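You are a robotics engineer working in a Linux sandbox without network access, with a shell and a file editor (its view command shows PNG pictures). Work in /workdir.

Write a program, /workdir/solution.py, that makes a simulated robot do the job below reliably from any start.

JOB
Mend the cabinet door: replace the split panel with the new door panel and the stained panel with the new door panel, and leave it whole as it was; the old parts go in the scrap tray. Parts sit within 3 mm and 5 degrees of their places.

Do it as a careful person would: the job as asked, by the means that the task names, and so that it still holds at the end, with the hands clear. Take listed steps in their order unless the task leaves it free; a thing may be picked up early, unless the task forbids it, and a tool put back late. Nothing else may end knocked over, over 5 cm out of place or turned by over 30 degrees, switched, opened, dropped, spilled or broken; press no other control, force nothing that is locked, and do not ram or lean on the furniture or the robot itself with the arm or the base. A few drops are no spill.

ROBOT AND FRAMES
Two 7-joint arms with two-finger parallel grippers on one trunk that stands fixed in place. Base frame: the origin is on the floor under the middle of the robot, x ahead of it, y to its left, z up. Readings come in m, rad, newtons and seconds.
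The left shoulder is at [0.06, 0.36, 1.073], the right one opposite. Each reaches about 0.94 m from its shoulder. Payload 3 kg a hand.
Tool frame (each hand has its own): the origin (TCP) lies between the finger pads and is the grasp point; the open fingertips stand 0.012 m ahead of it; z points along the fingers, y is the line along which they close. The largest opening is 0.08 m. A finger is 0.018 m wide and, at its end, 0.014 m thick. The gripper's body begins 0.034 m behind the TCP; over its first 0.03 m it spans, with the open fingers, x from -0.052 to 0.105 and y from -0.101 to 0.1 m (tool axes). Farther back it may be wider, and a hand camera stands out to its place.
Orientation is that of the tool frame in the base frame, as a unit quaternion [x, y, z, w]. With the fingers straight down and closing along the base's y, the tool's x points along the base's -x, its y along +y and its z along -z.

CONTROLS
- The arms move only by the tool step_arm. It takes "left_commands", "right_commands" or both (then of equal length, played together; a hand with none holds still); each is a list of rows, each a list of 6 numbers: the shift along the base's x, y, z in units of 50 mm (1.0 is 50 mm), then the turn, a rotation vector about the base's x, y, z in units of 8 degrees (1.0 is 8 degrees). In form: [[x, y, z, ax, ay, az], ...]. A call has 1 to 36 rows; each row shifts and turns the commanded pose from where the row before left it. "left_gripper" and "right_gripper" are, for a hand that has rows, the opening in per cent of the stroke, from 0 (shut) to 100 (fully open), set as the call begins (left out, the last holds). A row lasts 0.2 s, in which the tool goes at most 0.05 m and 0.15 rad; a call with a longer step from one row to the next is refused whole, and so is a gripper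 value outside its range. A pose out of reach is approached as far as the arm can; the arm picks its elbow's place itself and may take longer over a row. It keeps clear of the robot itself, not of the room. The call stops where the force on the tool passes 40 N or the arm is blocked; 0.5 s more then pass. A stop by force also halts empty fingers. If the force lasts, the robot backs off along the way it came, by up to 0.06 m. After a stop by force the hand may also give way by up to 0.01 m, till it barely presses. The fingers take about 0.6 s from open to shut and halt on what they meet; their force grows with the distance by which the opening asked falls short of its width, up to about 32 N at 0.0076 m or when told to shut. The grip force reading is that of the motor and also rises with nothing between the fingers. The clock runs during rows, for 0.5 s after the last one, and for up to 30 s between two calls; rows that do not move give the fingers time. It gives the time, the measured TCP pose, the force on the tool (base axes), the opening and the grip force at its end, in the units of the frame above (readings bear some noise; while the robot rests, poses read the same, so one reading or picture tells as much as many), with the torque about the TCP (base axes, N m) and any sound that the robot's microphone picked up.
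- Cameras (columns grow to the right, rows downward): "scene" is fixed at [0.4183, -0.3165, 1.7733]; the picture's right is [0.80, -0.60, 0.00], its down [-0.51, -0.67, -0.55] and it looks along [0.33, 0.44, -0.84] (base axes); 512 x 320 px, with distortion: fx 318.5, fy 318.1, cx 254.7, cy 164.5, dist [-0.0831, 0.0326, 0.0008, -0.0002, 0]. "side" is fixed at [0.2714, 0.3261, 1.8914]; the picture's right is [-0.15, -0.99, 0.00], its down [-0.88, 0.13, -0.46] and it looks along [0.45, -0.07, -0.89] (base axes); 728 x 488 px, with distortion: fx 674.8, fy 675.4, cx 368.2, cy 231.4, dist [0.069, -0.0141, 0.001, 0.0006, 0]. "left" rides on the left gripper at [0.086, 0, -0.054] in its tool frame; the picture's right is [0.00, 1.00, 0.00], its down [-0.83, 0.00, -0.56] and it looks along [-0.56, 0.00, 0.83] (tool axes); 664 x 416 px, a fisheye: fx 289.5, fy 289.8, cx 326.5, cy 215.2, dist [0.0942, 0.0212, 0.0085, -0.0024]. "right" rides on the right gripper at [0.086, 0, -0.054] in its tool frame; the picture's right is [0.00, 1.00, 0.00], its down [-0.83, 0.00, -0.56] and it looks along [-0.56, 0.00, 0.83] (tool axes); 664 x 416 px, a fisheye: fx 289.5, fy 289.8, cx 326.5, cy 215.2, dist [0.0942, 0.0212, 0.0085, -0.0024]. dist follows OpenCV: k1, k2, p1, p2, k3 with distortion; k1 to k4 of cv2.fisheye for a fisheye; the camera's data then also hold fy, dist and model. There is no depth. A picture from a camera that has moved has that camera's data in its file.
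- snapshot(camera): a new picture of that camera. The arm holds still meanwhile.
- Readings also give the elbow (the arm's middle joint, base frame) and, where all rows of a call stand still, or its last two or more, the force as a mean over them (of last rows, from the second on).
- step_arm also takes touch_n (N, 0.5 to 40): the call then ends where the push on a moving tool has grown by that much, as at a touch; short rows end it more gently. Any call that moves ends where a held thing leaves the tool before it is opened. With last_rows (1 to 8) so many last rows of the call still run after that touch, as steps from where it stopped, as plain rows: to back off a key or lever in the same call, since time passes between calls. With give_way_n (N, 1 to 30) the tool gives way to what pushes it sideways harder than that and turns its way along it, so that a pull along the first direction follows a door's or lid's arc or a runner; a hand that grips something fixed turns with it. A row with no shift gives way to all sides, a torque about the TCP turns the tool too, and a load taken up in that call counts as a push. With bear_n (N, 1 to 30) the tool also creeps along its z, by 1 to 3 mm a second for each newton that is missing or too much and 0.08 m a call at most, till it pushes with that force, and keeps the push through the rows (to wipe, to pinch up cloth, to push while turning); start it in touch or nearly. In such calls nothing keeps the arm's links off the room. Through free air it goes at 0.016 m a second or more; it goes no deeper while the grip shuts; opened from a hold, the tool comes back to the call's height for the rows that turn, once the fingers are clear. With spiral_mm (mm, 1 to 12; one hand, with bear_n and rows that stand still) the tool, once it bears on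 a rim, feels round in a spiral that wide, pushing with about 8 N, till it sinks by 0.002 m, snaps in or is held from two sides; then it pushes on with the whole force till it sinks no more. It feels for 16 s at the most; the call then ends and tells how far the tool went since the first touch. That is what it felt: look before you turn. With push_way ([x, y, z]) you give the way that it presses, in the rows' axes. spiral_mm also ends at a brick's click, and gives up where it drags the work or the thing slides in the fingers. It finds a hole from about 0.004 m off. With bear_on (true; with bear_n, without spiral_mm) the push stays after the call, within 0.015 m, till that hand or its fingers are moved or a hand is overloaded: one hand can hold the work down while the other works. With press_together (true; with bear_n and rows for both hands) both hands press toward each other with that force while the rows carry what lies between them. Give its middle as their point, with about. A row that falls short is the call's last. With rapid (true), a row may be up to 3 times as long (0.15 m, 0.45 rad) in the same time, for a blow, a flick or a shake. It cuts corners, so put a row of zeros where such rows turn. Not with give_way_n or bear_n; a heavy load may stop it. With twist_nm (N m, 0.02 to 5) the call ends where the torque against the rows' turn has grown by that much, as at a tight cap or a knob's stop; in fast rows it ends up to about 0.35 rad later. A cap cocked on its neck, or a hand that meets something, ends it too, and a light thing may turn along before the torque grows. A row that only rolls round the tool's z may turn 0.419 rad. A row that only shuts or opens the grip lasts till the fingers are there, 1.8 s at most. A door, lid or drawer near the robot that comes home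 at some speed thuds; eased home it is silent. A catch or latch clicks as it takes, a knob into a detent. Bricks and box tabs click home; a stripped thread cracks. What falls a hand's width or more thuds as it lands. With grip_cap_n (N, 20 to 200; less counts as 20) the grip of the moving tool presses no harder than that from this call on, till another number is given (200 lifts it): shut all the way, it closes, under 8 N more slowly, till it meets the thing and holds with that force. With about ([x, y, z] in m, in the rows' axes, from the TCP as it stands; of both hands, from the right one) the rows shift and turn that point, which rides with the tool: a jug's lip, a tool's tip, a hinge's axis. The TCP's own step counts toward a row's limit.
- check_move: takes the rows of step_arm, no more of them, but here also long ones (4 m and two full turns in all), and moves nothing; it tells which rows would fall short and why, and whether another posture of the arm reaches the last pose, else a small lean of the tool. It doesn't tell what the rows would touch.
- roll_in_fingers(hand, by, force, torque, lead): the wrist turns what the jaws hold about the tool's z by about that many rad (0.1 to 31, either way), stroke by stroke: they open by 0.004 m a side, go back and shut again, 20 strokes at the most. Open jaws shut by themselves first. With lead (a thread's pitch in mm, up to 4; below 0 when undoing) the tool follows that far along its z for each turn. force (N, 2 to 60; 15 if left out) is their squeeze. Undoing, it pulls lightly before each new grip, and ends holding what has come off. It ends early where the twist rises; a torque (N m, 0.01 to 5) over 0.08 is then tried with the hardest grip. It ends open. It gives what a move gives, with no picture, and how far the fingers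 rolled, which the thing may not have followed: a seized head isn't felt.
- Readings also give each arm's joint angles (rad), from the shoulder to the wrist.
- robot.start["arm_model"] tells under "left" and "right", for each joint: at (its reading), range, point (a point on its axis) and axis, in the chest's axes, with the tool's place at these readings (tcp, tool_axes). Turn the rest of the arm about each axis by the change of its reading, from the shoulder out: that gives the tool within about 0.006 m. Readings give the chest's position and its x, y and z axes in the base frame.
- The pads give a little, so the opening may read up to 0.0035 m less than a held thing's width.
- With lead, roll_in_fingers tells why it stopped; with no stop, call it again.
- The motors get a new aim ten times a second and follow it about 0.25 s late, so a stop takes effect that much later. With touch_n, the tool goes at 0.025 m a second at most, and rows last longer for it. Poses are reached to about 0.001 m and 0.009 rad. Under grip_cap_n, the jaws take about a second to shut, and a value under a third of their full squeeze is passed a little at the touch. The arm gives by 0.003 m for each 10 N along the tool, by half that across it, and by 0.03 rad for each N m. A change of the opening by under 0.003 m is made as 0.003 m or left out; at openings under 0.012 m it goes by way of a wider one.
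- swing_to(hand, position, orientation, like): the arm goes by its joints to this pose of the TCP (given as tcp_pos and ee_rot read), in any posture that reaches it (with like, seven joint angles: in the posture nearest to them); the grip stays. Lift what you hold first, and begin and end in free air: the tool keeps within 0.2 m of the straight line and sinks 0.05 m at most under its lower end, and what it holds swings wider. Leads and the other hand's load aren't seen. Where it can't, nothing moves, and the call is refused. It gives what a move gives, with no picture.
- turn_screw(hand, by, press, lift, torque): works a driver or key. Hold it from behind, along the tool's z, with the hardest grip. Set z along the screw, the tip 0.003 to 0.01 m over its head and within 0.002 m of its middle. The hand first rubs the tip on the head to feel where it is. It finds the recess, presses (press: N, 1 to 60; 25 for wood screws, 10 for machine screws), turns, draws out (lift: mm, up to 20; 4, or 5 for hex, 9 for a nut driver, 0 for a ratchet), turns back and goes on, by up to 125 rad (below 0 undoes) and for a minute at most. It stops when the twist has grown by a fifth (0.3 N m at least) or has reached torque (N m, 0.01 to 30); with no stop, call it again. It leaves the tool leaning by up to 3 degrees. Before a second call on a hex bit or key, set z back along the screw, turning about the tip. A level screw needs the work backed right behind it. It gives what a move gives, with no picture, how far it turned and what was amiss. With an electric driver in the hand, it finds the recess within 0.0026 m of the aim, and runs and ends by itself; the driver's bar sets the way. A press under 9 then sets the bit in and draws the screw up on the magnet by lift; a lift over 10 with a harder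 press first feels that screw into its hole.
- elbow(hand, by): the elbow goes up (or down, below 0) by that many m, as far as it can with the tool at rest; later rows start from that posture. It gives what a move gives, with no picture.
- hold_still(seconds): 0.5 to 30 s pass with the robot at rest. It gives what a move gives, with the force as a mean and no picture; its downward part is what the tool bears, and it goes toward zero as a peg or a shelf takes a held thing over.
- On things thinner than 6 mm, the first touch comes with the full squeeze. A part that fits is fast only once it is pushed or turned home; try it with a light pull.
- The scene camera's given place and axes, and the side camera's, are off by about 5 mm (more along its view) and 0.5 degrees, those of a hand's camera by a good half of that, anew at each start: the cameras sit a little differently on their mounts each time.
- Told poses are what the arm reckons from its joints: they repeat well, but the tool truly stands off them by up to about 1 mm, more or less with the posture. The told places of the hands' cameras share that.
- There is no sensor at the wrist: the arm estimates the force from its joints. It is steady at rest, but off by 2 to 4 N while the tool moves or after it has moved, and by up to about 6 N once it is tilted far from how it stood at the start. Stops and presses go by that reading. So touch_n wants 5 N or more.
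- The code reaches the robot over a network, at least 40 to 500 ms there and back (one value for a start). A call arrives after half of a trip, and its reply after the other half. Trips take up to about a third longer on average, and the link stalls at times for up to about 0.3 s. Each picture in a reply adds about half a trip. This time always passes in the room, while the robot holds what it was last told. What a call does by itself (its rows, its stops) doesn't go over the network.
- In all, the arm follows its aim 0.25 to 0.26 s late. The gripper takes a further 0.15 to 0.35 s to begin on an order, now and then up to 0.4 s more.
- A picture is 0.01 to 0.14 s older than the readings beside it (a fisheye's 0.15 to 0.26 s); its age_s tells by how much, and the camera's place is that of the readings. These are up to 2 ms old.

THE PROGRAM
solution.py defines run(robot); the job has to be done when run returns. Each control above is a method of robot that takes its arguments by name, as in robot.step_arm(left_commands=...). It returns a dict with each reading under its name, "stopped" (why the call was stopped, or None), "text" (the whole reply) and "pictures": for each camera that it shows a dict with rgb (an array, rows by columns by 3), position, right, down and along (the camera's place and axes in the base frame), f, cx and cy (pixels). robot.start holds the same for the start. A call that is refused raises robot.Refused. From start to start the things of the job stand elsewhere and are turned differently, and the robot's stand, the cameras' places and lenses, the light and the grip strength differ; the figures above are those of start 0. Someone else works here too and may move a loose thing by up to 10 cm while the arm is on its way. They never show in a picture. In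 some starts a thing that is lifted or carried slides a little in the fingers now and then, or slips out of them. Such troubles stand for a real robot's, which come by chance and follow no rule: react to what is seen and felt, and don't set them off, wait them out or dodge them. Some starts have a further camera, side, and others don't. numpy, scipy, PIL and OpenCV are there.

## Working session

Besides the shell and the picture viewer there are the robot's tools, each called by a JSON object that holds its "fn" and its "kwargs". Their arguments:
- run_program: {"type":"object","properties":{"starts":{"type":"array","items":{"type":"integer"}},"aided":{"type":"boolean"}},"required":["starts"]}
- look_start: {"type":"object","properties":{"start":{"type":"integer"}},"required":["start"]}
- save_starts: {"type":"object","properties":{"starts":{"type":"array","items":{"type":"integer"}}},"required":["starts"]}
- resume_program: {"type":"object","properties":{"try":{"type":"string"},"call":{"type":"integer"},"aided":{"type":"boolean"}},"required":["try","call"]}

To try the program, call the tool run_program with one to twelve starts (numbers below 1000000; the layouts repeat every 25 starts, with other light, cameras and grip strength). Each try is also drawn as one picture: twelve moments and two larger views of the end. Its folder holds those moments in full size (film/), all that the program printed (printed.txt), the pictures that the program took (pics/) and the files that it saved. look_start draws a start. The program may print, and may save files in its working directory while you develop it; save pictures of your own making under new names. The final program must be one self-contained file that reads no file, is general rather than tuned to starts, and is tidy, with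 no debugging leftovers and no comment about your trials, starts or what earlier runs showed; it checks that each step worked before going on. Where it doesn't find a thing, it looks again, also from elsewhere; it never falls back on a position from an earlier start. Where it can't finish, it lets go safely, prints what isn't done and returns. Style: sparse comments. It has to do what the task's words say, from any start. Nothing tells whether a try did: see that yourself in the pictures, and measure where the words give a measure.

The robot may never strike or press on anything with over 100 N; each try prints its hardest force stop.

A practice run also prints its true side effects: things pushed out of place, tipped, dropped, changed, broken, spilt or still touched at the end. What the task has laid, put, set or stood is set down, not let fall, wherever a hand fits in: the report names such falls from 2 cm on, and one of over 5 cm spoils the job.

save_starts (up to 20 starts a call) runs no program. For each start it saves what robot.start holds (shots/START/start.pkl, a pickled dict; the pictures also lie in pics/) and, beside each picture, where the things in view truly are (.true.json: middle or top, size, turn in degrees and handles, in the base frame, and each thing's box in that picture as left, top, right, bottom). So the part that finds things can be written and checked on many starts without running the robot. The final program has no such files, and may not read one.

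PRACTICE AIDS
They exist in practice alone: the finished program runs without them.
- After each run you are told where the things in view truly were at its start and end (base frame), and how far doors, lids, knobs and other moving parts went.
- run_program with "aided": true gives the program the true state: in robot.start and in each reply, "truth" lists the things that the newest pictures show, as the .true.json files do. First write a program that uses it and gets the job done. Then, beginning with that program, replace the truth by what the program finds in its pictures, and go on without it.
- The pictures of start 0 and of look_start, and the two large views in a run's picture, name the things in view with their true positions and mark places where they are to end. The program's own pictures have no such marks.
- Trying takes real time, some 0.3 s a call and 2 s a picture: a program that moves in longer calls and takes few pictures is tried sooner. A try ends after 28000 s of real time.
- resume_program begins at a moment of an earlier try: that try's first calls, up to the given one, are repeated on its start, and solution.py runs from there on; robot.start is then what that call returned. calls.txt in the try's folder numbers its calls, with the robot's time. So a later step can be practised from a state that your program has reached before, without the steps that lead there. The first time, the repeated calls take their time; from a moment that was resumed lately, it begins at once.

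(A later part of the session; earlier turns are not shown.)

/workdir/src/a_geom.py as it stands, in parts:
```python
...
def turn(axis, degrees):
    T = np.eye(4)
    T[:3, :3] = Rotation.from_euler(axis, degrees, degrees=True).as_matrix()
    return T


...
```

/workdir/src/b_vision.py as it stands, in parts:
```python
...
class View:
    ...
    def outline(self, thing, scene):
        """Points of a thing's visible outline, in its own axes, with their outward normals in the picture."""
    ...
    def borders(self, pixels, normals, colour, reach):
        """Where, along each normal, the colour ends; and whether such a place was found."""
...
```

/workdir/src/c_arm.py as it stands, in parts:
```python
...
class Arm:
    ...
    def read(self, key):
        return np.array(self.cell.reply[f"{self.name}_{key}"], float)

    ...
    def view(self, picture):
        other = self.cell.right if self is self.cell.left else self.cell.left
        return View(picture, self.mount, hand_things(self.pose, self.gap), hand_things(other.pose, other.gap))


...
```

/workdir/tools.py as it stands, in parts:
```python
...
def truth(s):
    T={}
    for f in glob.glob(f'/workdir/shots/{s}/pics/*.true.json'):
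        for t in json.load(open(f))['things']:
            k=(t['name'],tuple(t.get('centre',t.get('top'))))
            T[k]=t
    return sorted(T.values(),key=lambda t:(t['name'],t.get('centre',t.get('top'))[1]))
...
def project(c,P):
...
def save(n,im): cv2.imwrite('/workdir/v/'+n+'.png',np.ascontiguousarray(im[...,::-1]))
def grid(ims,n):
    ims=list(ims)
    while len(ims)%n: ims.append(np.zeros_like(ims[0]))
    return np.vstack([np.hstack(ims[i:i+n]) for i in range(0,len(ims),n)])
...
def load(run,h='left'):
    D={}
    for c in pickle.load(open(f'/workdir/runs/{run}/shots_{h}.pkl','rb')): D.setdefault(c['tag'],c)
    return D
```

```bash
cd /workdir && cat src/a_geom.py
```

```text
"""Mend the panelled cabinet door.

The left arm draws the pegs, lifts the top rail off, swaps the damaged panels and closes
the door again. The right hand serves as a second camera. Every part is located by fitting
its outline to the hand cameras' pictures.
"""
from functools import cached_property
from itertools import product

import cv2
import numpy as np
from scipy.spatial import ConvexHull
from scipy.spatial.transform import Rotation


class Trouble(Exception):
    """A step that cannot be carried out."""


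# ---------------------------------------------------------------- geometry

def shift(x=0.0, y=0.0, z=0.0):
    T = np.eye(4)
    T[:3, 3] = x, y, z
    return T


def turn(axis, degrees):
    T = np.eye(4)
    T[:3, :3] = Rotation.from_euler(axis, degrees, degrees=True).as_matrix()
    return T


def nudge(six):
    T = shift(*six[:3])
    T[:3, :3] = Rotation.from_rotvec(six[3:]).as_matrix()
    return T


def six_of(T):
    return np.r_[T[:3, 3], Rotation.from_matrix(T[:3, :3]).as_rotvec()]


def carry(T, points):
    return np.asarray(points, float) @ T[:3, :3].T + T[:3, 3]


def unit(v):
    return v / (np.linalg.norm(v, axis=-1, keepdims=True) + 1e-12)


def heading(T):
    return np.degrees(np.arctan2(T[1, 0], T[0, 0]))


def apart(A, B):
    """Distance in m and angle in degrees between two poses."""
    d = six_of(inv(A) @ B)
    return np.linalg.norm(d[:3]), np.degrees(np.linalg.norm(d[3:]))


def lattice(*axes):
    return np.array(list(product(*[np.atleast_1d(a) for a in axes])), float)


inv = np.linalg.inv


class Solid:
    """A convex body of one colour."""

    def __init__(self, corners, colour, spacing=0.004):
        self.corners, self.colour = np.asarray(corners, float), colour
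        hull = ConvexHull(self.corners)
        self.planes = np.unique(hull.equations.round(7), axis=0)
        self.middle = self.corners.mean(0)
        self.radius = np.linalg.norm(self.corners - self.middle, axis=1).max()
        rows = []
        for i, others in enumerate(hull.neighbors):
            for j in others[others > i]:
                m, n = hull.equations[[i, j], :3]
                if m @ n < 0.9999:
                    a, b = self.corners[np.intersect1d(hull.simplices[i], hull.simplices[j])]
                    count = int(np.ceil(np.linalg.norm(b - a) / spacing))
                    rows += [[a + (b - a) * (k + 0.5) / count, unit(b - a), m, n] for k in range(count)]
        self.edges = np.array(rows)

    def outside(self, points):
        return (points @ self.planes[:, :3].T + self.planes[:, 3]).max(-1)

    def hit(self, origin, rays):
        slope = rays @ self.planes[:, :3].T
        t = -(self.planes[:, :3] @ origin + self.planes[:, 3]) / np.where(slope == 0, 1e-12, slope)
        enter = np.where(slope < 0, t, 0).max(1)
        return np.where(enter < np.where(slope >= 0, t, np.inf).min(1), enter, np.inf)


def box(x, y, z, colour, spacing=0.004):
    spans = [(-s, s) if np.isscalar(s) else s for s in (x, y, z)]
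    return Solid(lattice(*spans), colour, spacing)


def lathe(profile, colour):
    angles = np.arange(12) * np.pi / 6 + np.pi / 12
    return Solid([(x, r * np.cos(a), r * np.sin(a)) for x, r in profile for a in angles], colour, 0.002)


class Thing:
    def __init__(self, solids, pose):
        self.solids, self.pose = solids, pose

    def clearance(self, points):
        local = carry(inv(self.pose), points)
        return min(s.outside(local).min() for s in self.solids)


# The parts' own axes: x through the door (away from the robot), y along it, z up.
SIDES = (1, -1)
PITCH = 0.1013
TABLE_Z = -0.102
RAIL_SEAT = shift(z=0.069)
PANEL_SEATS = [shift(0, k * PITCH, -0.0005) for k in (1, 0, -1)]
PEG_SEATS = [shift(-0.0105, s * 0.159, 0.069) for s in SIDES]
PANEL_HALF = np.array([0.006, 0.043, 0.0545])
PEG_REST = 0.0074

CHEEKS = [(0.0035, 0.0105), (-0.0105, -0.0035)]
FRAME = ([box(c, (s * 0.138, s * 0.18), 0.09, "red") for c in CHEEKS for s in SIDES]
         + [box(c, (s * 0.0367, s * 0.0647), 0.048, "red") for c in CHEEKS for s in SIDES]
         + [box(c, 0.138, (-0.09, -0.048), "red") for c in CHEEKS]
         + [box(0.0035, (s * 0.145, s * 0.18), (-0.09, 0.048), "red") for s in SIDES]
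         + [box(0.0033, (s * 0.0437, s * 0.0577), 0.054, "red") for s in SIDES]
         + [box(0.0035, 0.145, (-0.09, -0.055), "red")])
JIG = ([box(0.052, 0.2, (TABLE_Z, -0.09), "jig", 0.01)]
       + [box(0.048, (s * 0.095, s * 0.2), (-0.09, -0.06), "jig", 0.01) for s in SIDES])
RAIL = ([box(0.0105, 0.138, 0.021, "red")]
        + [box(0.0033, (s * 0.145, s * 0.18), 0.021, "red", 0.003) for s in SIDES]
        + [box(0.0033, 0.145, (-0.014, 0.021), "red")])
PANEL = [box(0.003, 0.043, 0.0545, "pale", 0.003),
         Solid(np.r_[lattice((-0.003, 0.003), (-0.036, 0.036), (-0.0475, 0.0475)),
                     lattice((-0.006, 0.006), (-0.03, 0.03), (-0.0415, 0.0415))], "pale")]
PEG = [lathe([(-0.02, 0.0052), (-0.017, 0.0078), (0, 0.0078)], "brown"),
       lathe([(0, 0.004), (0.0175, 0.004), (0.02, 0.0026)], "brown")]
STAND = [box(x, 0.055, (0, 0.048), "tan") for x in ((-0.055, -0.037), 0.023, (0.037, 0.055))]
STAND_SEATS = [shift(x, 0, 0.0625) for x in (-0.03, 0.03)]
TRAY = ([box((s * 0.082, s * 0.09), 0.108, (0, 0.035), "tray") for s in SIDES]
        + [box(0.09, (s * 0.1, s * 0.108), (0, 0.035), "tray") for s in SIDES]
        + [box(0.09, 0.108, (0, 0.006), "tray")])
TRAY_FLOOR = 0.006

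FINGERS = [[box(0.009, (0, s * 0.009), (-0.008, 0.012), "black", 0.002),
            box(0.0105, (s * 0.009, s * 0.0145), (-0.008, 0.012), "metal"),
            Solid(np.r_[lattice((-0.0105, 0.0105), (s * 0.004, s * 0.0145), -0.008),
                        lattice((-0.0125, 0.0125), (s * 0.012, s * 0.03), -0.034)], "metal")] for s in SIDES]
PALM = [box(0.026, 0.102, (-0.105, -0.034), "metal", 0.008),
        box((-0.052, -0.026), 0.02, (-0.085, -0.044), "metal", 0.008),
        box((0.074, 0.107), 0.014, (-0.085, -0.045), "metal", 0.008),
        box((0.026, 0.074), 0.008, (-0.1, -0.066), "metal", 0.008),
        box(0.048, 0.048, (-0.26, -0.1), "metal", 0.01)]
DOWN = turn("y", 180)


def hand_things(tool, gap):
    return [Thing(f, tool @ shift(y=s * gap / 2)) for f, s in zip(FINGERS, SIDES)] + [Thing(PALM, tool)]


def cast(origin, rays, things):
    """Range and colour of the first solid that each ray meets."""
    ranges, colours = np.full(len(rays), np.inf), np.full(len(rays), "", "U8")
    for thing in things:
        back = inv(thing.pose)
        start, local = carry(back, origin), rays @ back[:3, :3].T
        for solid in thing.solids:
            towards = solid.middle - start
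            near = np.flatnonzero(towards @ towards - (local @ towards) ** 2 < solid.radius ** 2)
            t = solid.hit(start, local[near])
            first = t < ranges[near]
            ranges[near[first]], colours[near[first]] = t[first], solid.colour
    return ranges, colours
```

```bash
cd /workdir && cat src/b_vision.py && cat src/c_arm.py && cat src/dbg.py && cat src/t_survey.py && cat tools.py build.sh
```

```text
# ---------------------------------------------------------------- pictures

BENCH_RGB = np.array([105.0, 127.0, 102.0])


def above(value, limit, width):
    return np.clip(0.5 + (value - limit) / (2 * width), 0, 1)


def likeness(rgb, colour):
    """How much balanced pixels look like a material, from 0 to 1."""
    r, g, b = np.moveaxis(np.log(rgb + 4), -1, 0)
    rg, gb, light = r - g, g - b, rgb[..., 1] / BENCH_RGB[1]
    if colour == "bench":
        return above(-rg, 0.06, 0.04) * above(gb, 0.07, 0.04)
    if colour == "red":
        return above(rg, 0.37, 0.06) * above(gb + 0.4 * np.minimum(light, 1), 0.53, 0.06)
    if colour == "brown":
        return above(rg, 0.13, 0.06) * above(-gb, -0.40, 0.06) * above(rg - gb, -0.09, 0.05) * above(-light, -0.85, 0.1)
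    if colour == "pale":
        return above(rg, -0.03, 0.04) * above(-rg - gb, -0.5, 0.06) * above(gb, 0.08, 0.05) * above(light, 0.5, 0.1)
    if colour == "tan":
        return above(rg + gb, 0.5, 0.06) * above(-rg, -0.39, 0.05) * above(gb - rg, 0.05, 0.05)
    if colour == "tray":
        return above(rg, -0.07, 0.04) * above(-rg, -0.24, 0.05) * above(light, 0.6, 0.15)
    return above(-light, -0.62, 0.15) * above(-np.hypot(rg, gb), -0.2, 0.06)


class View:
    """A hand camera's picture, with both hands as they stood."""

    def __init__(self, picture, mount, hands, others):
        self.picture, self.mount, self.hands, self.others = picture, mount, hands, others
        self.told = shift(*picture["position"])
        self.told[:3, :3] = Rotation.from_matrix(
            np.column_stack([picture[k] for k in ("right", "down", "along")])).as_matrix()
        raw = cv2.GaussianBlur(np.asarray(picture["rgb"], np.float32), (0, 0), 0.7)
        self.size = np.array(raw.shape[1::-1])
        bench = raw[likeness(raw, "bench") > 0.9]
        gain = BENCH_RGB / np.median(bench, axis=0) if len(bench) > 3000 else np.ones(3)
        self.rgb = raw * gain.astype(np.float32)
        self.maps = {}

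    @property
    def pose(self):
        return self.told @ self.mount.pose

    def _radius(self, angle):
        return angle * np.polyval(np.r_[self.picture["dist"][::-1], 1], angle ** 2)

    def pixels(self, local):
        c = self.picture
        r = np.hypot(local[..., 0], local[..., 1]) + 1e-12
        scale = self._radius(np.minimum(np.arctan2(r, local[..., 2]), 1.5)) / r
        return np.stack([c["cx"] + c["f"] * scale * local[..., 0], c["cy"] + c["fy"] * scale * local[..., 1]], -1)

    def project(self, points):
        return self.pixels(carry(inv(self.pose), points))

    def rays(self, pixels):
        c = self.picture
        xy = (pixels - [c["cx"], c["cy"]]) / [c["f"], c["fy"]]
        table = np.linspace(0, 1.5, 600)
        angle = np.interp(np.linalg.norm(xy, axis=-1), self._radius(table), table)[..., None]
        return np.concatenate([unit(xy) * np.sin(angle), np.cos(angle)], -1) @ self.pose[:3, :3].T

    def covers(self, pixels, margin=0):
        c = self.picture
        return (((pixels > margin) & (pixels < self.size - 1 - margin)).all(-1)
                & (np.linalg.norm(pixels - [c["cx"], c["cy"]], axis=-1) < 1.15 * c["f"]))

    def sample(self, pixels):
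        return cv2.remap(self.rgb, pixels.astype(np.float32), None, cv2.INTER_LINEAR, borderMode=cv2.BORDER_REPLICATE)

    def map(self, colour):
        if colour not in self.maps:
            self.maps[colour] = likeness(self.rgb, colour)
        return self.maps[colour]

    def depth(self, things):
        """Range to the hands and the given things, for each pixel."""
        w, h = self.size
        pixels = lattice(np.arange(1, h, 3), np.arange(1, w, 3))[:, ::-1]
        ranges = cast(self.pose[:3, 3], self.rays(pixels), self.hands + self.others + things)[0]
        coarse = np.minimum(ranges, 9).reshape(len(range(1, h, 3)), -1).astype(np.float32)
        return cv2.resize(cv2.erode(coarse, np.ones((3, 3))), (w, h), interpolation=cv2.INTER_NEAREST)

    def outline(self, thing, scene):
        """Points of a thing's visible outline, in its own axes, with their outward normals in the picture."""
        edges = np.concatenate([s.edges for s in thing.solids])
        eye = carry(inv(thing.pose), self.pose[:3, 3])
        facing = np.einsum("nkj,nj->nk", edges[:, 2:], eye - edges[:, 0]) > 0
        edges = edges[facing[:, 0] != facing[:, 1]]
        at, ahead, out = (self.project(carry(thing.pose, edges[:, 0] + d))
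                          for d in (0, 1e-4 * edges[:, 1], 1e-4 * (edges[:, 2] + edges[:, 3])))
        normals = unit(ahead - at)[:, ::-1] * [1, -1]
        normals *= np.sign(np.sum(normals * (out - at), 1))[:, None]
        keep = self.covers(at, 4)
        points, at, normals = edges[keep, 0], at[keep], normals[keep]
        things = [t for t in self.hands + self.others + scene if t is not thing] + [thing]
        rays = self.rays(np.r_[at - 1.5 * normals, at + 2 * normals, at + 0.3 * normals])
        ranges, colours = (a.reshape(3, -1) for a in cast(self.pose[:3, 3], rays, things))
        own, reach = thing.solids[0].colour, np.linalg.norm(points - eye, axis=1)
        keep = (colours[0] == own) & (colours[1:] != own).all(0) & (ranges[1:] > reach - 0.003).all(0)
        return points[keep], normals[keep]

    def borders(self, pixels, normals, colour, reach):
        """Where, along each normal, the colour ends; and whether such a place was found."""
        steps = np.arange(-reach - 2.5, reach + 2.6, 0.5)
        line = pixels[:, None] + steps[:, None] * normals[:, None]
        aside = 1.2 * normals[:, None, ::-1] * [1, -1]
        rgb = (self.sample(line - aside) + self.sample(line) + self.sample(line + aside)) / 3
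        own = likeness(rgb, colour)
        slope = np.linalg.norm(rgb[:, 2:] - rgb[:, :-2], axis=-1)
        before, peak, after = slope[:, 3:-5], slope[:, 4:-4], slope[:, 5:-3]
        change = np.maximum(own[:, 2:-8], own[:, :-10]) - np.minimum(own[:, 8:-2], own[:, 10:])
        merit = np.minimum(peak / 15, 1) * change * (peak >= before) * (peak > after) * (peak > 3)
        best = (merit * np.exp(-0.7 * (steps[5:-5] / reach) ** 2)).argmax(1)
        a, b, c, merit = (m[np.arange(len(best)), best] for m in (before, peak, after, merit))
        return steps[5:-5][best] + 0.25 * np.clip((a - c) / (a - 2 * b + c - 1e-9), -1, 1), merit > 0.15


def fit(pairs, free, scene, reaches=(8, 5, 3, 2, 2)):
    """Move the free things (and camera mounts) till the outlines match the pictures.

    pairs lists (view, thing); free gives each movable a spread (mm and degrees, own axes).
    Returns, for each pair, how many outline points matched and how many were in view.
    """
    movers = list(free)
    first = [m.pose for m in movers]
    spread = np.concatenate([np.array(free[m]) * np.repeat([0.001, np.pi / 180], 3) for m in movers])
    x = np.zeros(len(spread))

    def place(x):
        for mover, pose, six in zip(movers, first, (x * spread).reshape(-1, 6)):
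            mover.pose = pose @ nudge(six)

    for reach in reaches:
        marks, tally = [], []
        for view, thing in pairs:
            points, normals = view.outline(thing, scene)
            if len(points):
                at = view.project(carry(thing.pose, points))
                offsets, found = view.borders(at, normals, thing.solids[0].colour, reach)
                marks.append((view, thing, points[found], normals[found], (np.sum(at * normals, 1) + offsets)[found]))
            tally.append((np.sum(found & (abs(offsets) < 1.2)) if len(points) else 0, len(points)))
        if not marks:
            break

        def misses(x):
            place(x)
            return np.concatenate([np.sum(v.project(carry(t.pose, p)) * n, 1) - goal for v, t, p, n, goal in marks])

        miss = misses(x)
        slopes = np.column_stack([(misses(x + d) - miss) / 0.01 if s else 0 * miss
                                  for d, s in zip(0.01 * np.eye(len(x)), spread)])
        step = np.zeros(len(x))
        for scale in (reach, reach / 2, reach / 3, reach / 4):
            weighted = slopes.T / (1 + ((miss + slopes @ step) / scale) ** 2) ** 2 / 2
            step = -np.linalg.solve(weighted @ slopes + np.eye(len(x)), weighted @ miss + x)
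        x = x + step
        place(x)
    return np.array(tally)


def agreement(views, depths, pattern, places):
    """How well the pictures bear a pattern out at each place (x, y, z, heading), from -1 to 1.

    A pattern lists (points, colour, sign): the points should, or should not, show that colour.
    """
    cos, sin = np.cos(np.radians(places[:, 3:])), np.sin(np.radians(places[:, 3:]))
    scores = []
    for points, colour, sign in pattern:
        x, y, z = points.T
        world = np.stack([cos * x - sin * y, sin * x + cos * y, 0 * cos + z], -1) + places[:, None, :3]
        total, count = 0, 0.15 * len(points)
        for view, depth in zip(views, depths):
            pixels = view.project(world)
            u, v = np.moveaxis(np.clip(pixels.round(), 0, view.size - 1).astype(int), -1, 0)
            seen = view.covers(pixels) & (np.linalg.norm(world - view.pose[:3, 3], axis=-1) < depth[v, u])
            total = total + (seen * (2 * view.map(colour)[v, u] - 1)).sum(1)
            count = count + seen.sum(1)
        scores.append(sign * total / count)
    return (np.mean(scores, 0) + np.min(scores, 0)) / 2


def search(views, scene, pattern, places, steps, count=1):
    """The best few distinct places for a pattern, as (score, pose), refined from a coarse list."""
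    depths = [v.depth(scene) for v in views]
    scores = np.concatenate([agreement(views, depths, pattern, part)
                             for part in np.array_split(places, len(places) // 3000 + 1)])
    around = np.unique(lattice(*[(-1, 0, 1)] * 4) * steps, axis=0)
    found = []
    for _ in range(count + 3):
        place = places[scores.argmax()]
        scores[(abs(places - place) <= 1.5 * np.array(steps) + 1e-6).all(1)] = -2
        for scale in (1, 0.6, 0.6, 0.3, 0.3, 0.15):
            trial = agreement(views, depths, pattern, place + scale * around)
            best = around[trial > trial.max() - 1e-3]
            place = place + scale * best.mean(0)
        found.append((trial.max(), shift(*place[:3]) @ turn("z", place[3])))
    return sorted(found, key=lambda f: -f[0])[:count]


# ---------------------------------------------------------------- arms

class Arm:
    def __init__(self, cell, name):
        self.cell, self.name = cell, name
        self.aim = self.pose
        self.mount = Thing([], np.eye(4))

    def read(self, key):
        return np.array(self.cell.reply[f"{self.name}_{key}"], float)

    @property
    def pose(self):
        T = shift(*self.read("tcp_pos"))
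        T[:3, :3] = Rotation.from_quat(self.read("ee_rot")).as_matrix()
        return T

    @property
    def gap(self):
        return float(self.read("finger_gap"))

    @property
    def force(self):
        return self.read("contact_force")

    def rows(self, start, goal, pace, ease):
        way = goal[:3, 3] - start[:3, 3]
        spin = Rotation.from_matrix(goal[:3, :3] @ start[:3, :3].T).as_rotvec()
        need = max(np.linalg.norm(way) / pace, np.linalg.norm(spin) / 0.13, 1e-6)
        shares = np.ones(int(np.ceil(need - 1e-9)))
        if ease and need > 1.5:
            shares = np.r_[0.4, np.ones(int(np.ceil(need - 0.6))), 0.4]
        return np.outer(shares / shares.sum(), np.r_[way / 0.05, np.degrees(spin) / 8])

    def move(self, *goals, pace=0.04, opening=None, wait=0, **options):
        """Go through the goals at pace m a row. True if nothing stopped the arm."""
        legs = [self.rows(a, b, pace, pace > 0.01) for a, b in zip((self.aim,) + goals, goals)]
        rows = np.concatenate(legs + [np.zeros((wait, 6))])
        if opening is not None:
            options[f"{self.name}_gripper"] = float(np.clip(opening / 0.08 * 100, 0, 100))
        for part in np.array_split(rows, (len(rows) + 35) // 36):
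            self.cell.call("step_arm", **{f"{self.name}_commands": part.tolist()}, **options)
            if self.cell.reply["stopped"]:
                self.aim = self.pose
                return False
        self.aim = goals[-1] if goals else self.aim
        return True

    def travel(self, *goals, **options):
        """A move through free air, which has to arrive."""
        for _ in range(3):
            if not self.move(*goals, **options):
                return False
            distance, angle = apart(self.pose, self.aim)
            if distance < 0.0015 and angle < 0.6:
                return True
            self.aim, goals = self.pose, goals[-1:]
        return distance < 0.004 and angle < 2

    def grip(self, opening):
        self.move(opening=opening, wait=4)
        return self.gap

    def look(self):
        picture = self.cell.call("snapshot", camera=self.name)["pictures"][self.name]
        return self.view(picture)

    def view(self, picture):
        other = self.cell.right if self is self.cell.left else self.cell.left
        return View(picture, self.mount, hand_things(self.pose, self.gap), hand_things(other.pose, other.gap))


class Cell:
    def __init__(self, robot):
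        self.robot, self.reply = robot, robot.start
        self.left, self.right = Arm(self, "left"), Arm(self, "right")

    def call(self, control, **arguments):
        self.reply = {**self.reply, **getattr(self.robot, control)(**arguments)}
        return self.reply


# ---- development only
import pickle as _pk, sys as _sys, os as _os
_LOG = []
def note(*a):
    with open('log.txt', 'a') as f: print(*a, file=f)

_call = Cell.call
def _dbg_call(self, control, **a):
    r = _call(self, control, **a)
    fr = _sys._getframe(1); names = []
    while fr and len(names) < 6:
        n = fr.f_code.co_name
        if n not in ('call', 'run', '<listcomp>'): names.append('%s:%d' % (n, fr.f_lineno) if len(names) else n)
        if n == 'run': break
        fr = fr.f_back
    e = dict(r); e['where'] = names; e['control'] = control; e['args'] = a
    e['mounts'] = (self.left.mount.pose.copy(), self.right.mount.pose.copy())
    with open('log.pkl', 'ab') as f: _pk.dump(e, f)
    _LOG.append(1)
    if control != 'snapshot':
        h = 'right' if 'right_commands' in a or a.get('hand') == 'right' else 'left'
        extra = [l[:110] for l in r['text'].split('\n') if not l.startswith(('left', 'right', 'chest', 'clock', 'stops so'))]
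        note('#%d %.0fs' % (len(_LOG), r['clock']), '<'.join(names[1:4]), h[0], r[h + '_tcp_pos'], 'F', r[h + '_contact_force'], 'g', r[h + '_finger_gap'], *extra)
    return r
Cell.call = _dbg_call


def run(robot):
    cell = Cell(robot); L, R = cell.left, cell.right
    yc = [t for t in robot.start['truth'] if t['name'] == 'door rail'][0]['centre'][1]
    D = shift(0.71, yc, 0.842)
    R.travel(shift(0.42, -0.2, 1.12) @ turn('z', 20) @ turn('y', -20) @ DOWN); R.look()
    L.travel(D @ shift(-0.13, 0, 0.2) @ DOWN); L.look()
    L.travel(D @ shift(-0.05, -0.08, 0.17) @ turn('z', 70) @ DOWN, opening=0.03); L.look()
    L.travel(D @ shift(-0.11, 0, 0.14) @ turn('y', -30) @ DOWN, opening=0.08); L.look()
    L.travel(D @ shift(-0.05, 0.08, 0.17) @ turn('z', -70) @ DOWN, opening=0.03); L.look()
    L.travel(D @ shift(-0.03, 0.3, 0.17) @ DOWN, opening=0.08); L.look()
    L.travel(D @ shift(0, 0, 0.17) @ turn('z', -90) @ DOWN); L.look()
    R.travel(D @ shift(-0.19, -0.11, 0.24) @ turn('z', 22) @ turn('y', -42) @ DOWN); R.look()
    note(cell.reply['text'])
import json,glob,pickle
def truth(s):
    T={}
    for f in glob.glob(f'/workdir/shots/{s}/pics/*.true.json'):
        for t in json.load(open(f))['things']:
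            k=(t['name'],tuple(t.get('centre',t.get('top'))))
            T[k]=t
    return sorted(T.values(),key=lambda t:(t['name'],t.get('centre',t.get('top'))[1]))
def start(s): return pickle.load(open(f'/workdir/shots/{s}/start.pkl','rb'))
import numpy as np, cv2
def project(c,P):
    P=np.asarray(P,float); sh=P.shape[:-1]
    Q=(P.reshape(-1,3)-np.asarray(c['position']))@np.array([c['right'],c['down'],c['along']]).T
    k=c['dist']
    if c.get('model')=='fisheye':
        r=np.hypot(Q[:,0],Q[:,1])+1e-12; t=np.arctan2(r,Q[:,2]); t2=t*t
        s=t*(1+t2*(k[0]+t2*(k[1]+t2*(k[2]+t2*k[3]))))/r
        s=np.where(t>1.5,1e3,s)
        x,y=Q[:,0]*s,Q[:,1]*s
    else:
        z=np.maximum(Q[:,2],1e-6);a,b=Q[:,0]/z,Q[:,1]/z; r2=np.minimum(a*a+b*b,2.5)
        g=1+r2*(k[0]+r2*(k[1]+r2*k[4]))
        x=a*g+2*k[2]*a*b+k[3]*(r2+2*a*a); y=b*g+k[2]*(r2+2*b*b)+2*k[3]*a*b
    return np.stack([c['cx']+c['f']*x,c['cy']+c['fy']*y],-1).reshape(sh+(2,))
def ortho(c,o,u,v,nu,nv):
    G=np.asarray(o)+np.arange(nu)[None,:,None]*np.asarray(u)+np.arange(nv)[:,None,None]*np.asarray(v)
    m=project(c,G).astype(np.float32)
    return cv2.remap(c['rgb'],m[...,0],m[...,1],cv2.INTER_CUBIC)
def save(n,im): cv2.imwrite('/workdir/v/'+n+'.png',np.ascontiguousarray(im[...,::-1]))
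def grid(ims,n):
    ims=list(ims)
    while len(ims)%n: ims.append(np.zeros_like(ims[0]))
    return np.vstack([np.hstack(ims[i:i+n]) for i in range(0,len(ims),n)])
def plane(c,o,u,v,w,h,res,gam=0.7,tick=0.01):
    "metric view of the plane through o (top-left), u right, v down"
    u=np.array(u,float);v=np.array(v,float)
    im=ortho(c,o,u*res,v*res,int(w/res),int(h/res)); im=(255*(im/255.)**gam).astype(np.uint8)
    for i in range(int(w/tick)+1):
        x=int(round(i*tick/res)); cv2.line(im,(x,0),(x,14 if i%5 else 30),(255,255,0),1)
        for j in range(int(h/tick)+1): cv2.circle(im,(x,int(round(j*tick/res))),1,(255,255,0) if i%5 or j%5 else (255,0,0),-1)
    return im
def load(run,h='left'):
    D={}
    for c in pickle.load(open(f'/workdir/runs/{run}/shots_{h}.pkl','rb')): D.setdefault(c['tag'],c)
    return D
#!/bin/bash
# build.sh part... : concatenate src parts into solution.py
cd /workdir/src; cat "$@" > ../solution.py; python3 -m py_compile ../solution.py
```

```bash
cd /workdir && cat ex_lib.py | head -70; ls runs runs/010_start4; python3 - <<'E'
import pickle
def log(run):
    out=[]
    with open(f'/workdir/runs/{run}/log.pkl','rb') as f:
        while True:
            try: out.append(pickle.load(f))
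            except EOFError: return out
L=log('010_start4')
print(len(L)); 
for e in L: print(e['control'], e['args'].get('camera'), list(e.get('pictures',{})), round(e['clock'],1))
print(L[-1]['truth'][:3]); print({k:v for k,v in L[-1]['pictures']['right'].items() if k!='rgb'})
E
cat runs/010_start4/log.txt | tail -30
```

```text
import numpy as np, pickle
from scipy.spatial.transform import Rotation as Rot
DOWN=np.diag([-1.,1,-1])
def rz(d): return Rot.from_euler('z',d,degrees=True).as_matrix()
def ry(d): return Rot.from_euler('y',d,degrees=True).as_matrix()
def rx(d): return Rot.from_euler('x',d,degrees=True).as_matrix()
class Arm:
    def __init__(s,robot,hand='left'):
        s.r=robot; s.h=hand; s.take(robot.start); s.cp=s.p.copy(); s.cR=s.R.copy(); s.n=0; s.shots=[]
    def take(s,o):
        s.o=o; h=s.h
        s.p=np.array(o[h+'_tcp_pos']); s.R=Rot.from_quat(o[h+'_ee_rot']).as_matrix()
    def show(s,tag):
        o=s.o;h=s.h
        print(tag,'t',o['clock'],'p',o[h+'_tcp_pos'],'r',np.round(Rot.from_matrix(s.R@DOWN.T).as_rotvec(degrees=True),2),'F',o[h+'_contact_force'],'T',o[h+'_ft_torque'],'gap',o[h+'_finger_gap'],o[h+'_grasp_force'],[l[:150] for l in o['text'].split('\n') if not l.startswith(('left','right','chest','clock','stops so'))])
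    def go(s,p=None,R=None,step=0.04,grip=None,tag='',hold=0,**kw):
        p=s.cp if p is None else np.array(p,float); R=s.cR if R is None else R
        d=p-s.cp; w=Rot.from_matrix(R@s.cR.T).as_rotvec()
        n=int(max(1,np.ceil(np.linalg.norm(d)/step),np.ceil(np.linalg.norm(w)/0.12)))
        rows=[list(d/n/0.05)+list(np.degrees(w)/n/8)]*n+[[0]*6]*hold
        a={s.h+'_commands':[[float(x) for x in r] for r in rows]}
        if grip is not None: a[s.h+'_gripper']=grip
        s.take(s.r.step_arm(**a,**kw)); s.cp,s.cR=(s.p.copy(),R) if s.o['stopped'] or 'bear_n' in kw or 'give_way_n' in kw else (p,R); s.show(tag+' ->'+str(np.round(p,4)))
    def snap(s,tag,cam=None):
        cam=cam or s.h
        o=s.r.snapshot(camera=cam); c=dict(o['pictures'][cam]); c['tcp']=s.p.copy(); c['R']=s.R.copy(); c['tag']=tag; c['truth']=o.get('truth')
        s.shots.append(c); pickle.dump(s.shots,open('shots_%s.pkl'%s.h,'wb'))
        return o
runs:
003_start0
004_start0
005_start0
006_start0
007_start0
008_start0
009_start19
009_start4
010_start0
010_start13
010_start17
010_start19
010_start22
010_start4
010_start8
010_start9

runs/010_start4:
calls.txt
film
film.png
log.pkl
log.txt
pics
printed.txt
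solution.py
16
step_arm None [] 2.1
snapshot right ['right'] 2.1
step_arm None [] 5.2
snapshot left ['left'] 5.2
step_arm None [] 8.7
snapshot left ['left'] 8.7
step_arm None [] 12.4
snapshot left ['left'] 12.4
step_arm None [] 16.1
snapshot left ['left'] 16.1
step_arm None [] 19.5
snapshot left ['left'] 19.5
step_arm None [] 23.8
snapshot left ['left'] 23.8
step_arm None [] 27.4
snapshot right ['right'] 27.4
[{'name': 'door rail', 'centre': [0.71, 0.24, 0.911], 'size': [0.36, 0.042, 0.021], 'yaw': -90.0, 'tilt': 90, 'foot_top_z': [0.89, 0.932]}, {'name': 'door panel', 'centre': [0.631, 0.537, 0.802], 'size': [0.086, 0.109, 0.012], 'yaw': -119.0, 'tilt': 90, 'foot_top_z': [0.748, 0.857]}, {'name': 'door panel', 'centre': [0.684, 0.509, 0.802], 'size': [0.086, 0.109, 0.012], 'yaw': -119.0, 'tilt': 90, 'foot_top_z': [0.748, 0.857]}]
{'position': array([0.4273, 0.0925, 1.0637]), 'right': array([-0.3738,  0.9275, -0.0038]), 'down': array([0.2157, 0.091 , 0.9722]), 'along': array([ 0.9021,  0.3627, -0.2341]), 'f': 289.5, 'cx': 326.5, 'cy': 215.2, 'fy': 289.8, 'dist': array([ 0.0942,  0.0212,  0.0085, -0.0024]), 'model': 'fisheye', 'age_s': 0.189}
#1 2s travel:437 r [0.4197, -0.1999, 1.1198] F [1.5, 2.6, 0.1] g 0.0801
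#3 5s travel:437 l [0.5796, 0.2399, 1.0419] F [-0.1, -0.7, 2.4] g 0.0801
#5 9s travel:437 l [0.6604, 0.1603, 1.0108] F [-1.2, 0.4, 1.1] g 0.0299
#7 12s travel:437 l [0.5994, 0.2401, 0.9812] F [-1.3, -0.1, -0.4] g 0.0801
#9 16s travel:437 l [0.6602, 0.3197, 1.0112] F [0.9, -0.7, 0.0] g 0.0303
#11 20s travel:437 l [0.6798, 0.5397, 1.0113] F [0.1, -0.6, 1.6] g 0.0801
#13 24s travel:437 l [0.709, 0.2398, 1.0111] F [-0.1, 0.9, 1.8] g 0.0801
#15 27s travel:437 r [0.5199, 0.1309, 1.0814] F [0.3, 2.8, -1.2] g 0.0801
taken
```

```bash
cd /workdir && cat > off.py <<'E'
"offline helpers: load the src parts, rebuild Views from logs, overlay"
import pickle, numpy as np, cv2, os
import tools
from tools import save, grid
def lib(*parts):
    g={}
    src=''.join(open('/workdir/src/'+p).read() for p in parts)
    open('/tmp/lib_src.py','w').write(src)
    exec(compile(src,'/tmp/lib_src.py','exec'),g); return g
def log(run):
    out=[]
    with open(f'/workdir/runs/{run}/log.pkl','rb') as f:
        while True:
            try: out.append(pickle.load(f))
            except EOFError: return out
class Fake:
    def __init__(s,start): s.start=start
def views(G,run,L=None,use_mounts=False):
    L=L or log(run); cell=G['Cell'](Fake(L[0])); V=[]
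    for i,e in enumerate(L):
        if e['control']=='snapshot':
            cell.reply=e; arm=getattr(cell,e['args']['camera']); v=arm.view(e['pictures'][arm.name]); v.n=i+1; v.arm=arm.name; v.tool=arm.pose; v.gap=arm.gap; v.where=e['where']; v.truth=e.get('truth')
            if use_mounts: v.mount=G['Thing']([],e['mounts'][arm.name=='right'])
            V.append(v)
    return cell,V
def true_scene(G,s):
    T=tools.truth(s%25); sh,turn=G['shift'],G['turn']; Th=G['Thing']
    g=lambda n:[t for t in T if t['name']==n]
    D=sh(0.71,g('door rail')[0]['centre'][1],0.842)
    return D,T
def overlay(G,v,things,scene=(),z=2,crop=None,flip=True,gam=0.8,borders=0):
    im=np.ascontiguousarray((255*np.clip(v.picture['rgb']/255.,0,1)**gam).astype(np.uint8))
    x0,y0,x1,y1=crop or (0,0,im.shape[1],im.shape[0])
    x0,y0=max(int(x0),0),max(int(y0),0); x1,y1=int(x1),int(y1)
    im=np.pad(im,((0,600),(0,600),(0,0)))[y0:y1,x0:x1]
    im=cv2.resize(im,None,fx=z,fy=z,interpolation=cv2.INTER_CUBIC)
    cols=[(255,255,0),(0,255,255),(255,0,255),(0,0,255),(255,128,0),(0,255,0)]
    for k,t in enumerate(things):
        p,n=v.outline(t,list(scene))
        if not len(p): continue
        at=v.project(G['carry'](t.pose,p))
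        for q in at: cv2.circle(im,tuple(int(round(c*16)) for c in ((q-[x0,y0]+.5)*z-.5)),16,cols[k%6],-1,cv2.LINE_AA,4)
        if borders:
            o,f=v.borders(at,n,t.solids[0].colour,borders)
            for q in (at+o[:,None]*n)[f]: cv2.circle(im,tuple(int(round(c*16)) for c in ((q-[x0,y0]+.5)*z-.5)),12,(255,0,0),-1,cv2.LINE_AA,4)
    return np.ascontiguousarray(im[::-1,::-1]) if flip else im
E
python3 - <<'E'
import tools
for t in tools.truth(4): print(t)
E
```

```text
{'name': 'door panel', 'centre': [0.71, 0.139, 0.841], 'size': [0.086, 0.109, 0.012], 'yaw': -90.0, 'tilt': 90, 'foot_top_z': [0.787, 0.896], 'box': [143, 248, 195, 284]}
{'name': 'door panel', 'centre': [0.684, 0.509, 0.802], 'size': [0.086, 0.109, 0.012], 'yaw': -119.0, 'tilt': 90, 'foot_top_z': [0.748, 0.857], 'box': [344, 228, 390, 274]}
{'name': 'door panel', 'centre': [0.631, 0.537, 0.802], 'size': [0.086, 0.109, 0.012], 'yaw': -119.0, 'tilt': 90, 'foot_top_z': [0.748, 0.857], 'box': [361, 202, 411, 251]}
{'name': 'door rail', 'centre': [0.71, 0.24, 0.911], 'size': [0.36, 0.042, 0.021], 'yaw': -90.0, 'tilt': 90, 'foot_top_z': [0.89, 0.932], 'box': [112, 278, 318, 316]}
{'name': 'scrap tray inside', 'top': [0.745, -0.09, 0.746], 'size': [0.2, 0.164], 'yaw': -82.0}
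{'name': 'split panel', 'centre': [0.71, 0.341, 0.841], 'size': [0.086, 0.109, 0.012], 'yaw': -90.0, 'tilt': 90, 'foot_top_z': [0.787, 0.896], 'box': [249, 251, 296, 288]}
{'name': 'stained panel', 'centre': [0.71, 0.24, 0.841], 'size': [0.086, 0.109, 0.012], 'yaw': -90.0, 'tilt': 90, 'foot_top_z': [0.787, 0.896], 'box': [193, 250, 244, 287]}
{'name': 'walnut peg', 'centre': [0.7, 0.081, 0.911], 'size': [0.016, 0.016, 0.04], 'yaw': -90.0, 'tilt': 90, 'foot_top_z': [0.903, 0.919], 'box': [119, 278, 131, 293]}
{'name': 'walnut peg', 'centre': [0.7, 0.399, 0.911], 'size': [0.016, 0.016, 0.04], 'yaw': -90.0, 'tilt': 90, 'foot_top_z': [0.903, 0.919], 'box': [299, 285, 309, 300]}
```

```bash
cd /workdir && cat >> off.py <<'E'
def truth_things(G,s):
    T=tools.truth(s%25); sh,turn,Th=G['shift'],G['turn'],G['Thing']
    g=lambda n:[t for t in T if t['name']==n]
    D=sh(0.71,g('door rail')[0]['centre'][1],0.842)
    new=[t for t in g('door panel') if t['centre'][2]<0.82]
    c=np.mean([t['centre'] for t in new],0)
    S=sh(c[0],c[1],0.74)@turn('z',new[0]['yaw']+90)
    t=g('scrap tray inside')[0]; Y=sh(t['top'][0],t['top'][1],0.74)@turn('z',t['yaw']+90)
    W=dict(frame=Th(G['FRAME'],D),jig=Th(G['JIG'],D),rail=Th(G['RAIL'],D@G['RAIL_SEAT']),stand=Th(G['STAND'],S),tray=Th(G['TRAY'],Y))
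    for i,p in enumerate(G['PANEL_SEATS']): W['p%d'%i]=Th(G['PANEL'],D@p)
    for i,p in enumerate(G['PEG_SEATS']): W['g%d'%i]=Th(G['PEG'],D@p)
    for i,p in enumerate(G['STAND_SEATS']): W['n%d'%i]=Th(G['PANEL'],S@p)
    return W
E
cat > /tmp/t1.py <<'E'
import sys; sys.path.insert(0,'/workdir')
from off import *
import time
G=lib('a_geom.py','b_vision.py','c_arm.py')
cell,V=views(G,'010_start4'); W=truth_things(G,4)
ims=[]
for v in V:
    t=time.time(); ims.append(overlay(G,v,list(W.values())+v.hands[:2],W.values(),z=1.4)); print(time.time()-t)
save('a',grid(ims[:4],2)); save('b',grid(ims[4:],2))
E
python3 /tmp/t1.py
```

```text
0.06605863571166992
0.055478572845458984
0.05936932563781738
0.05356788635253906
0.05669260025024414
0.05172872543334961
0.05099058151245117
0.05526614189147949
```

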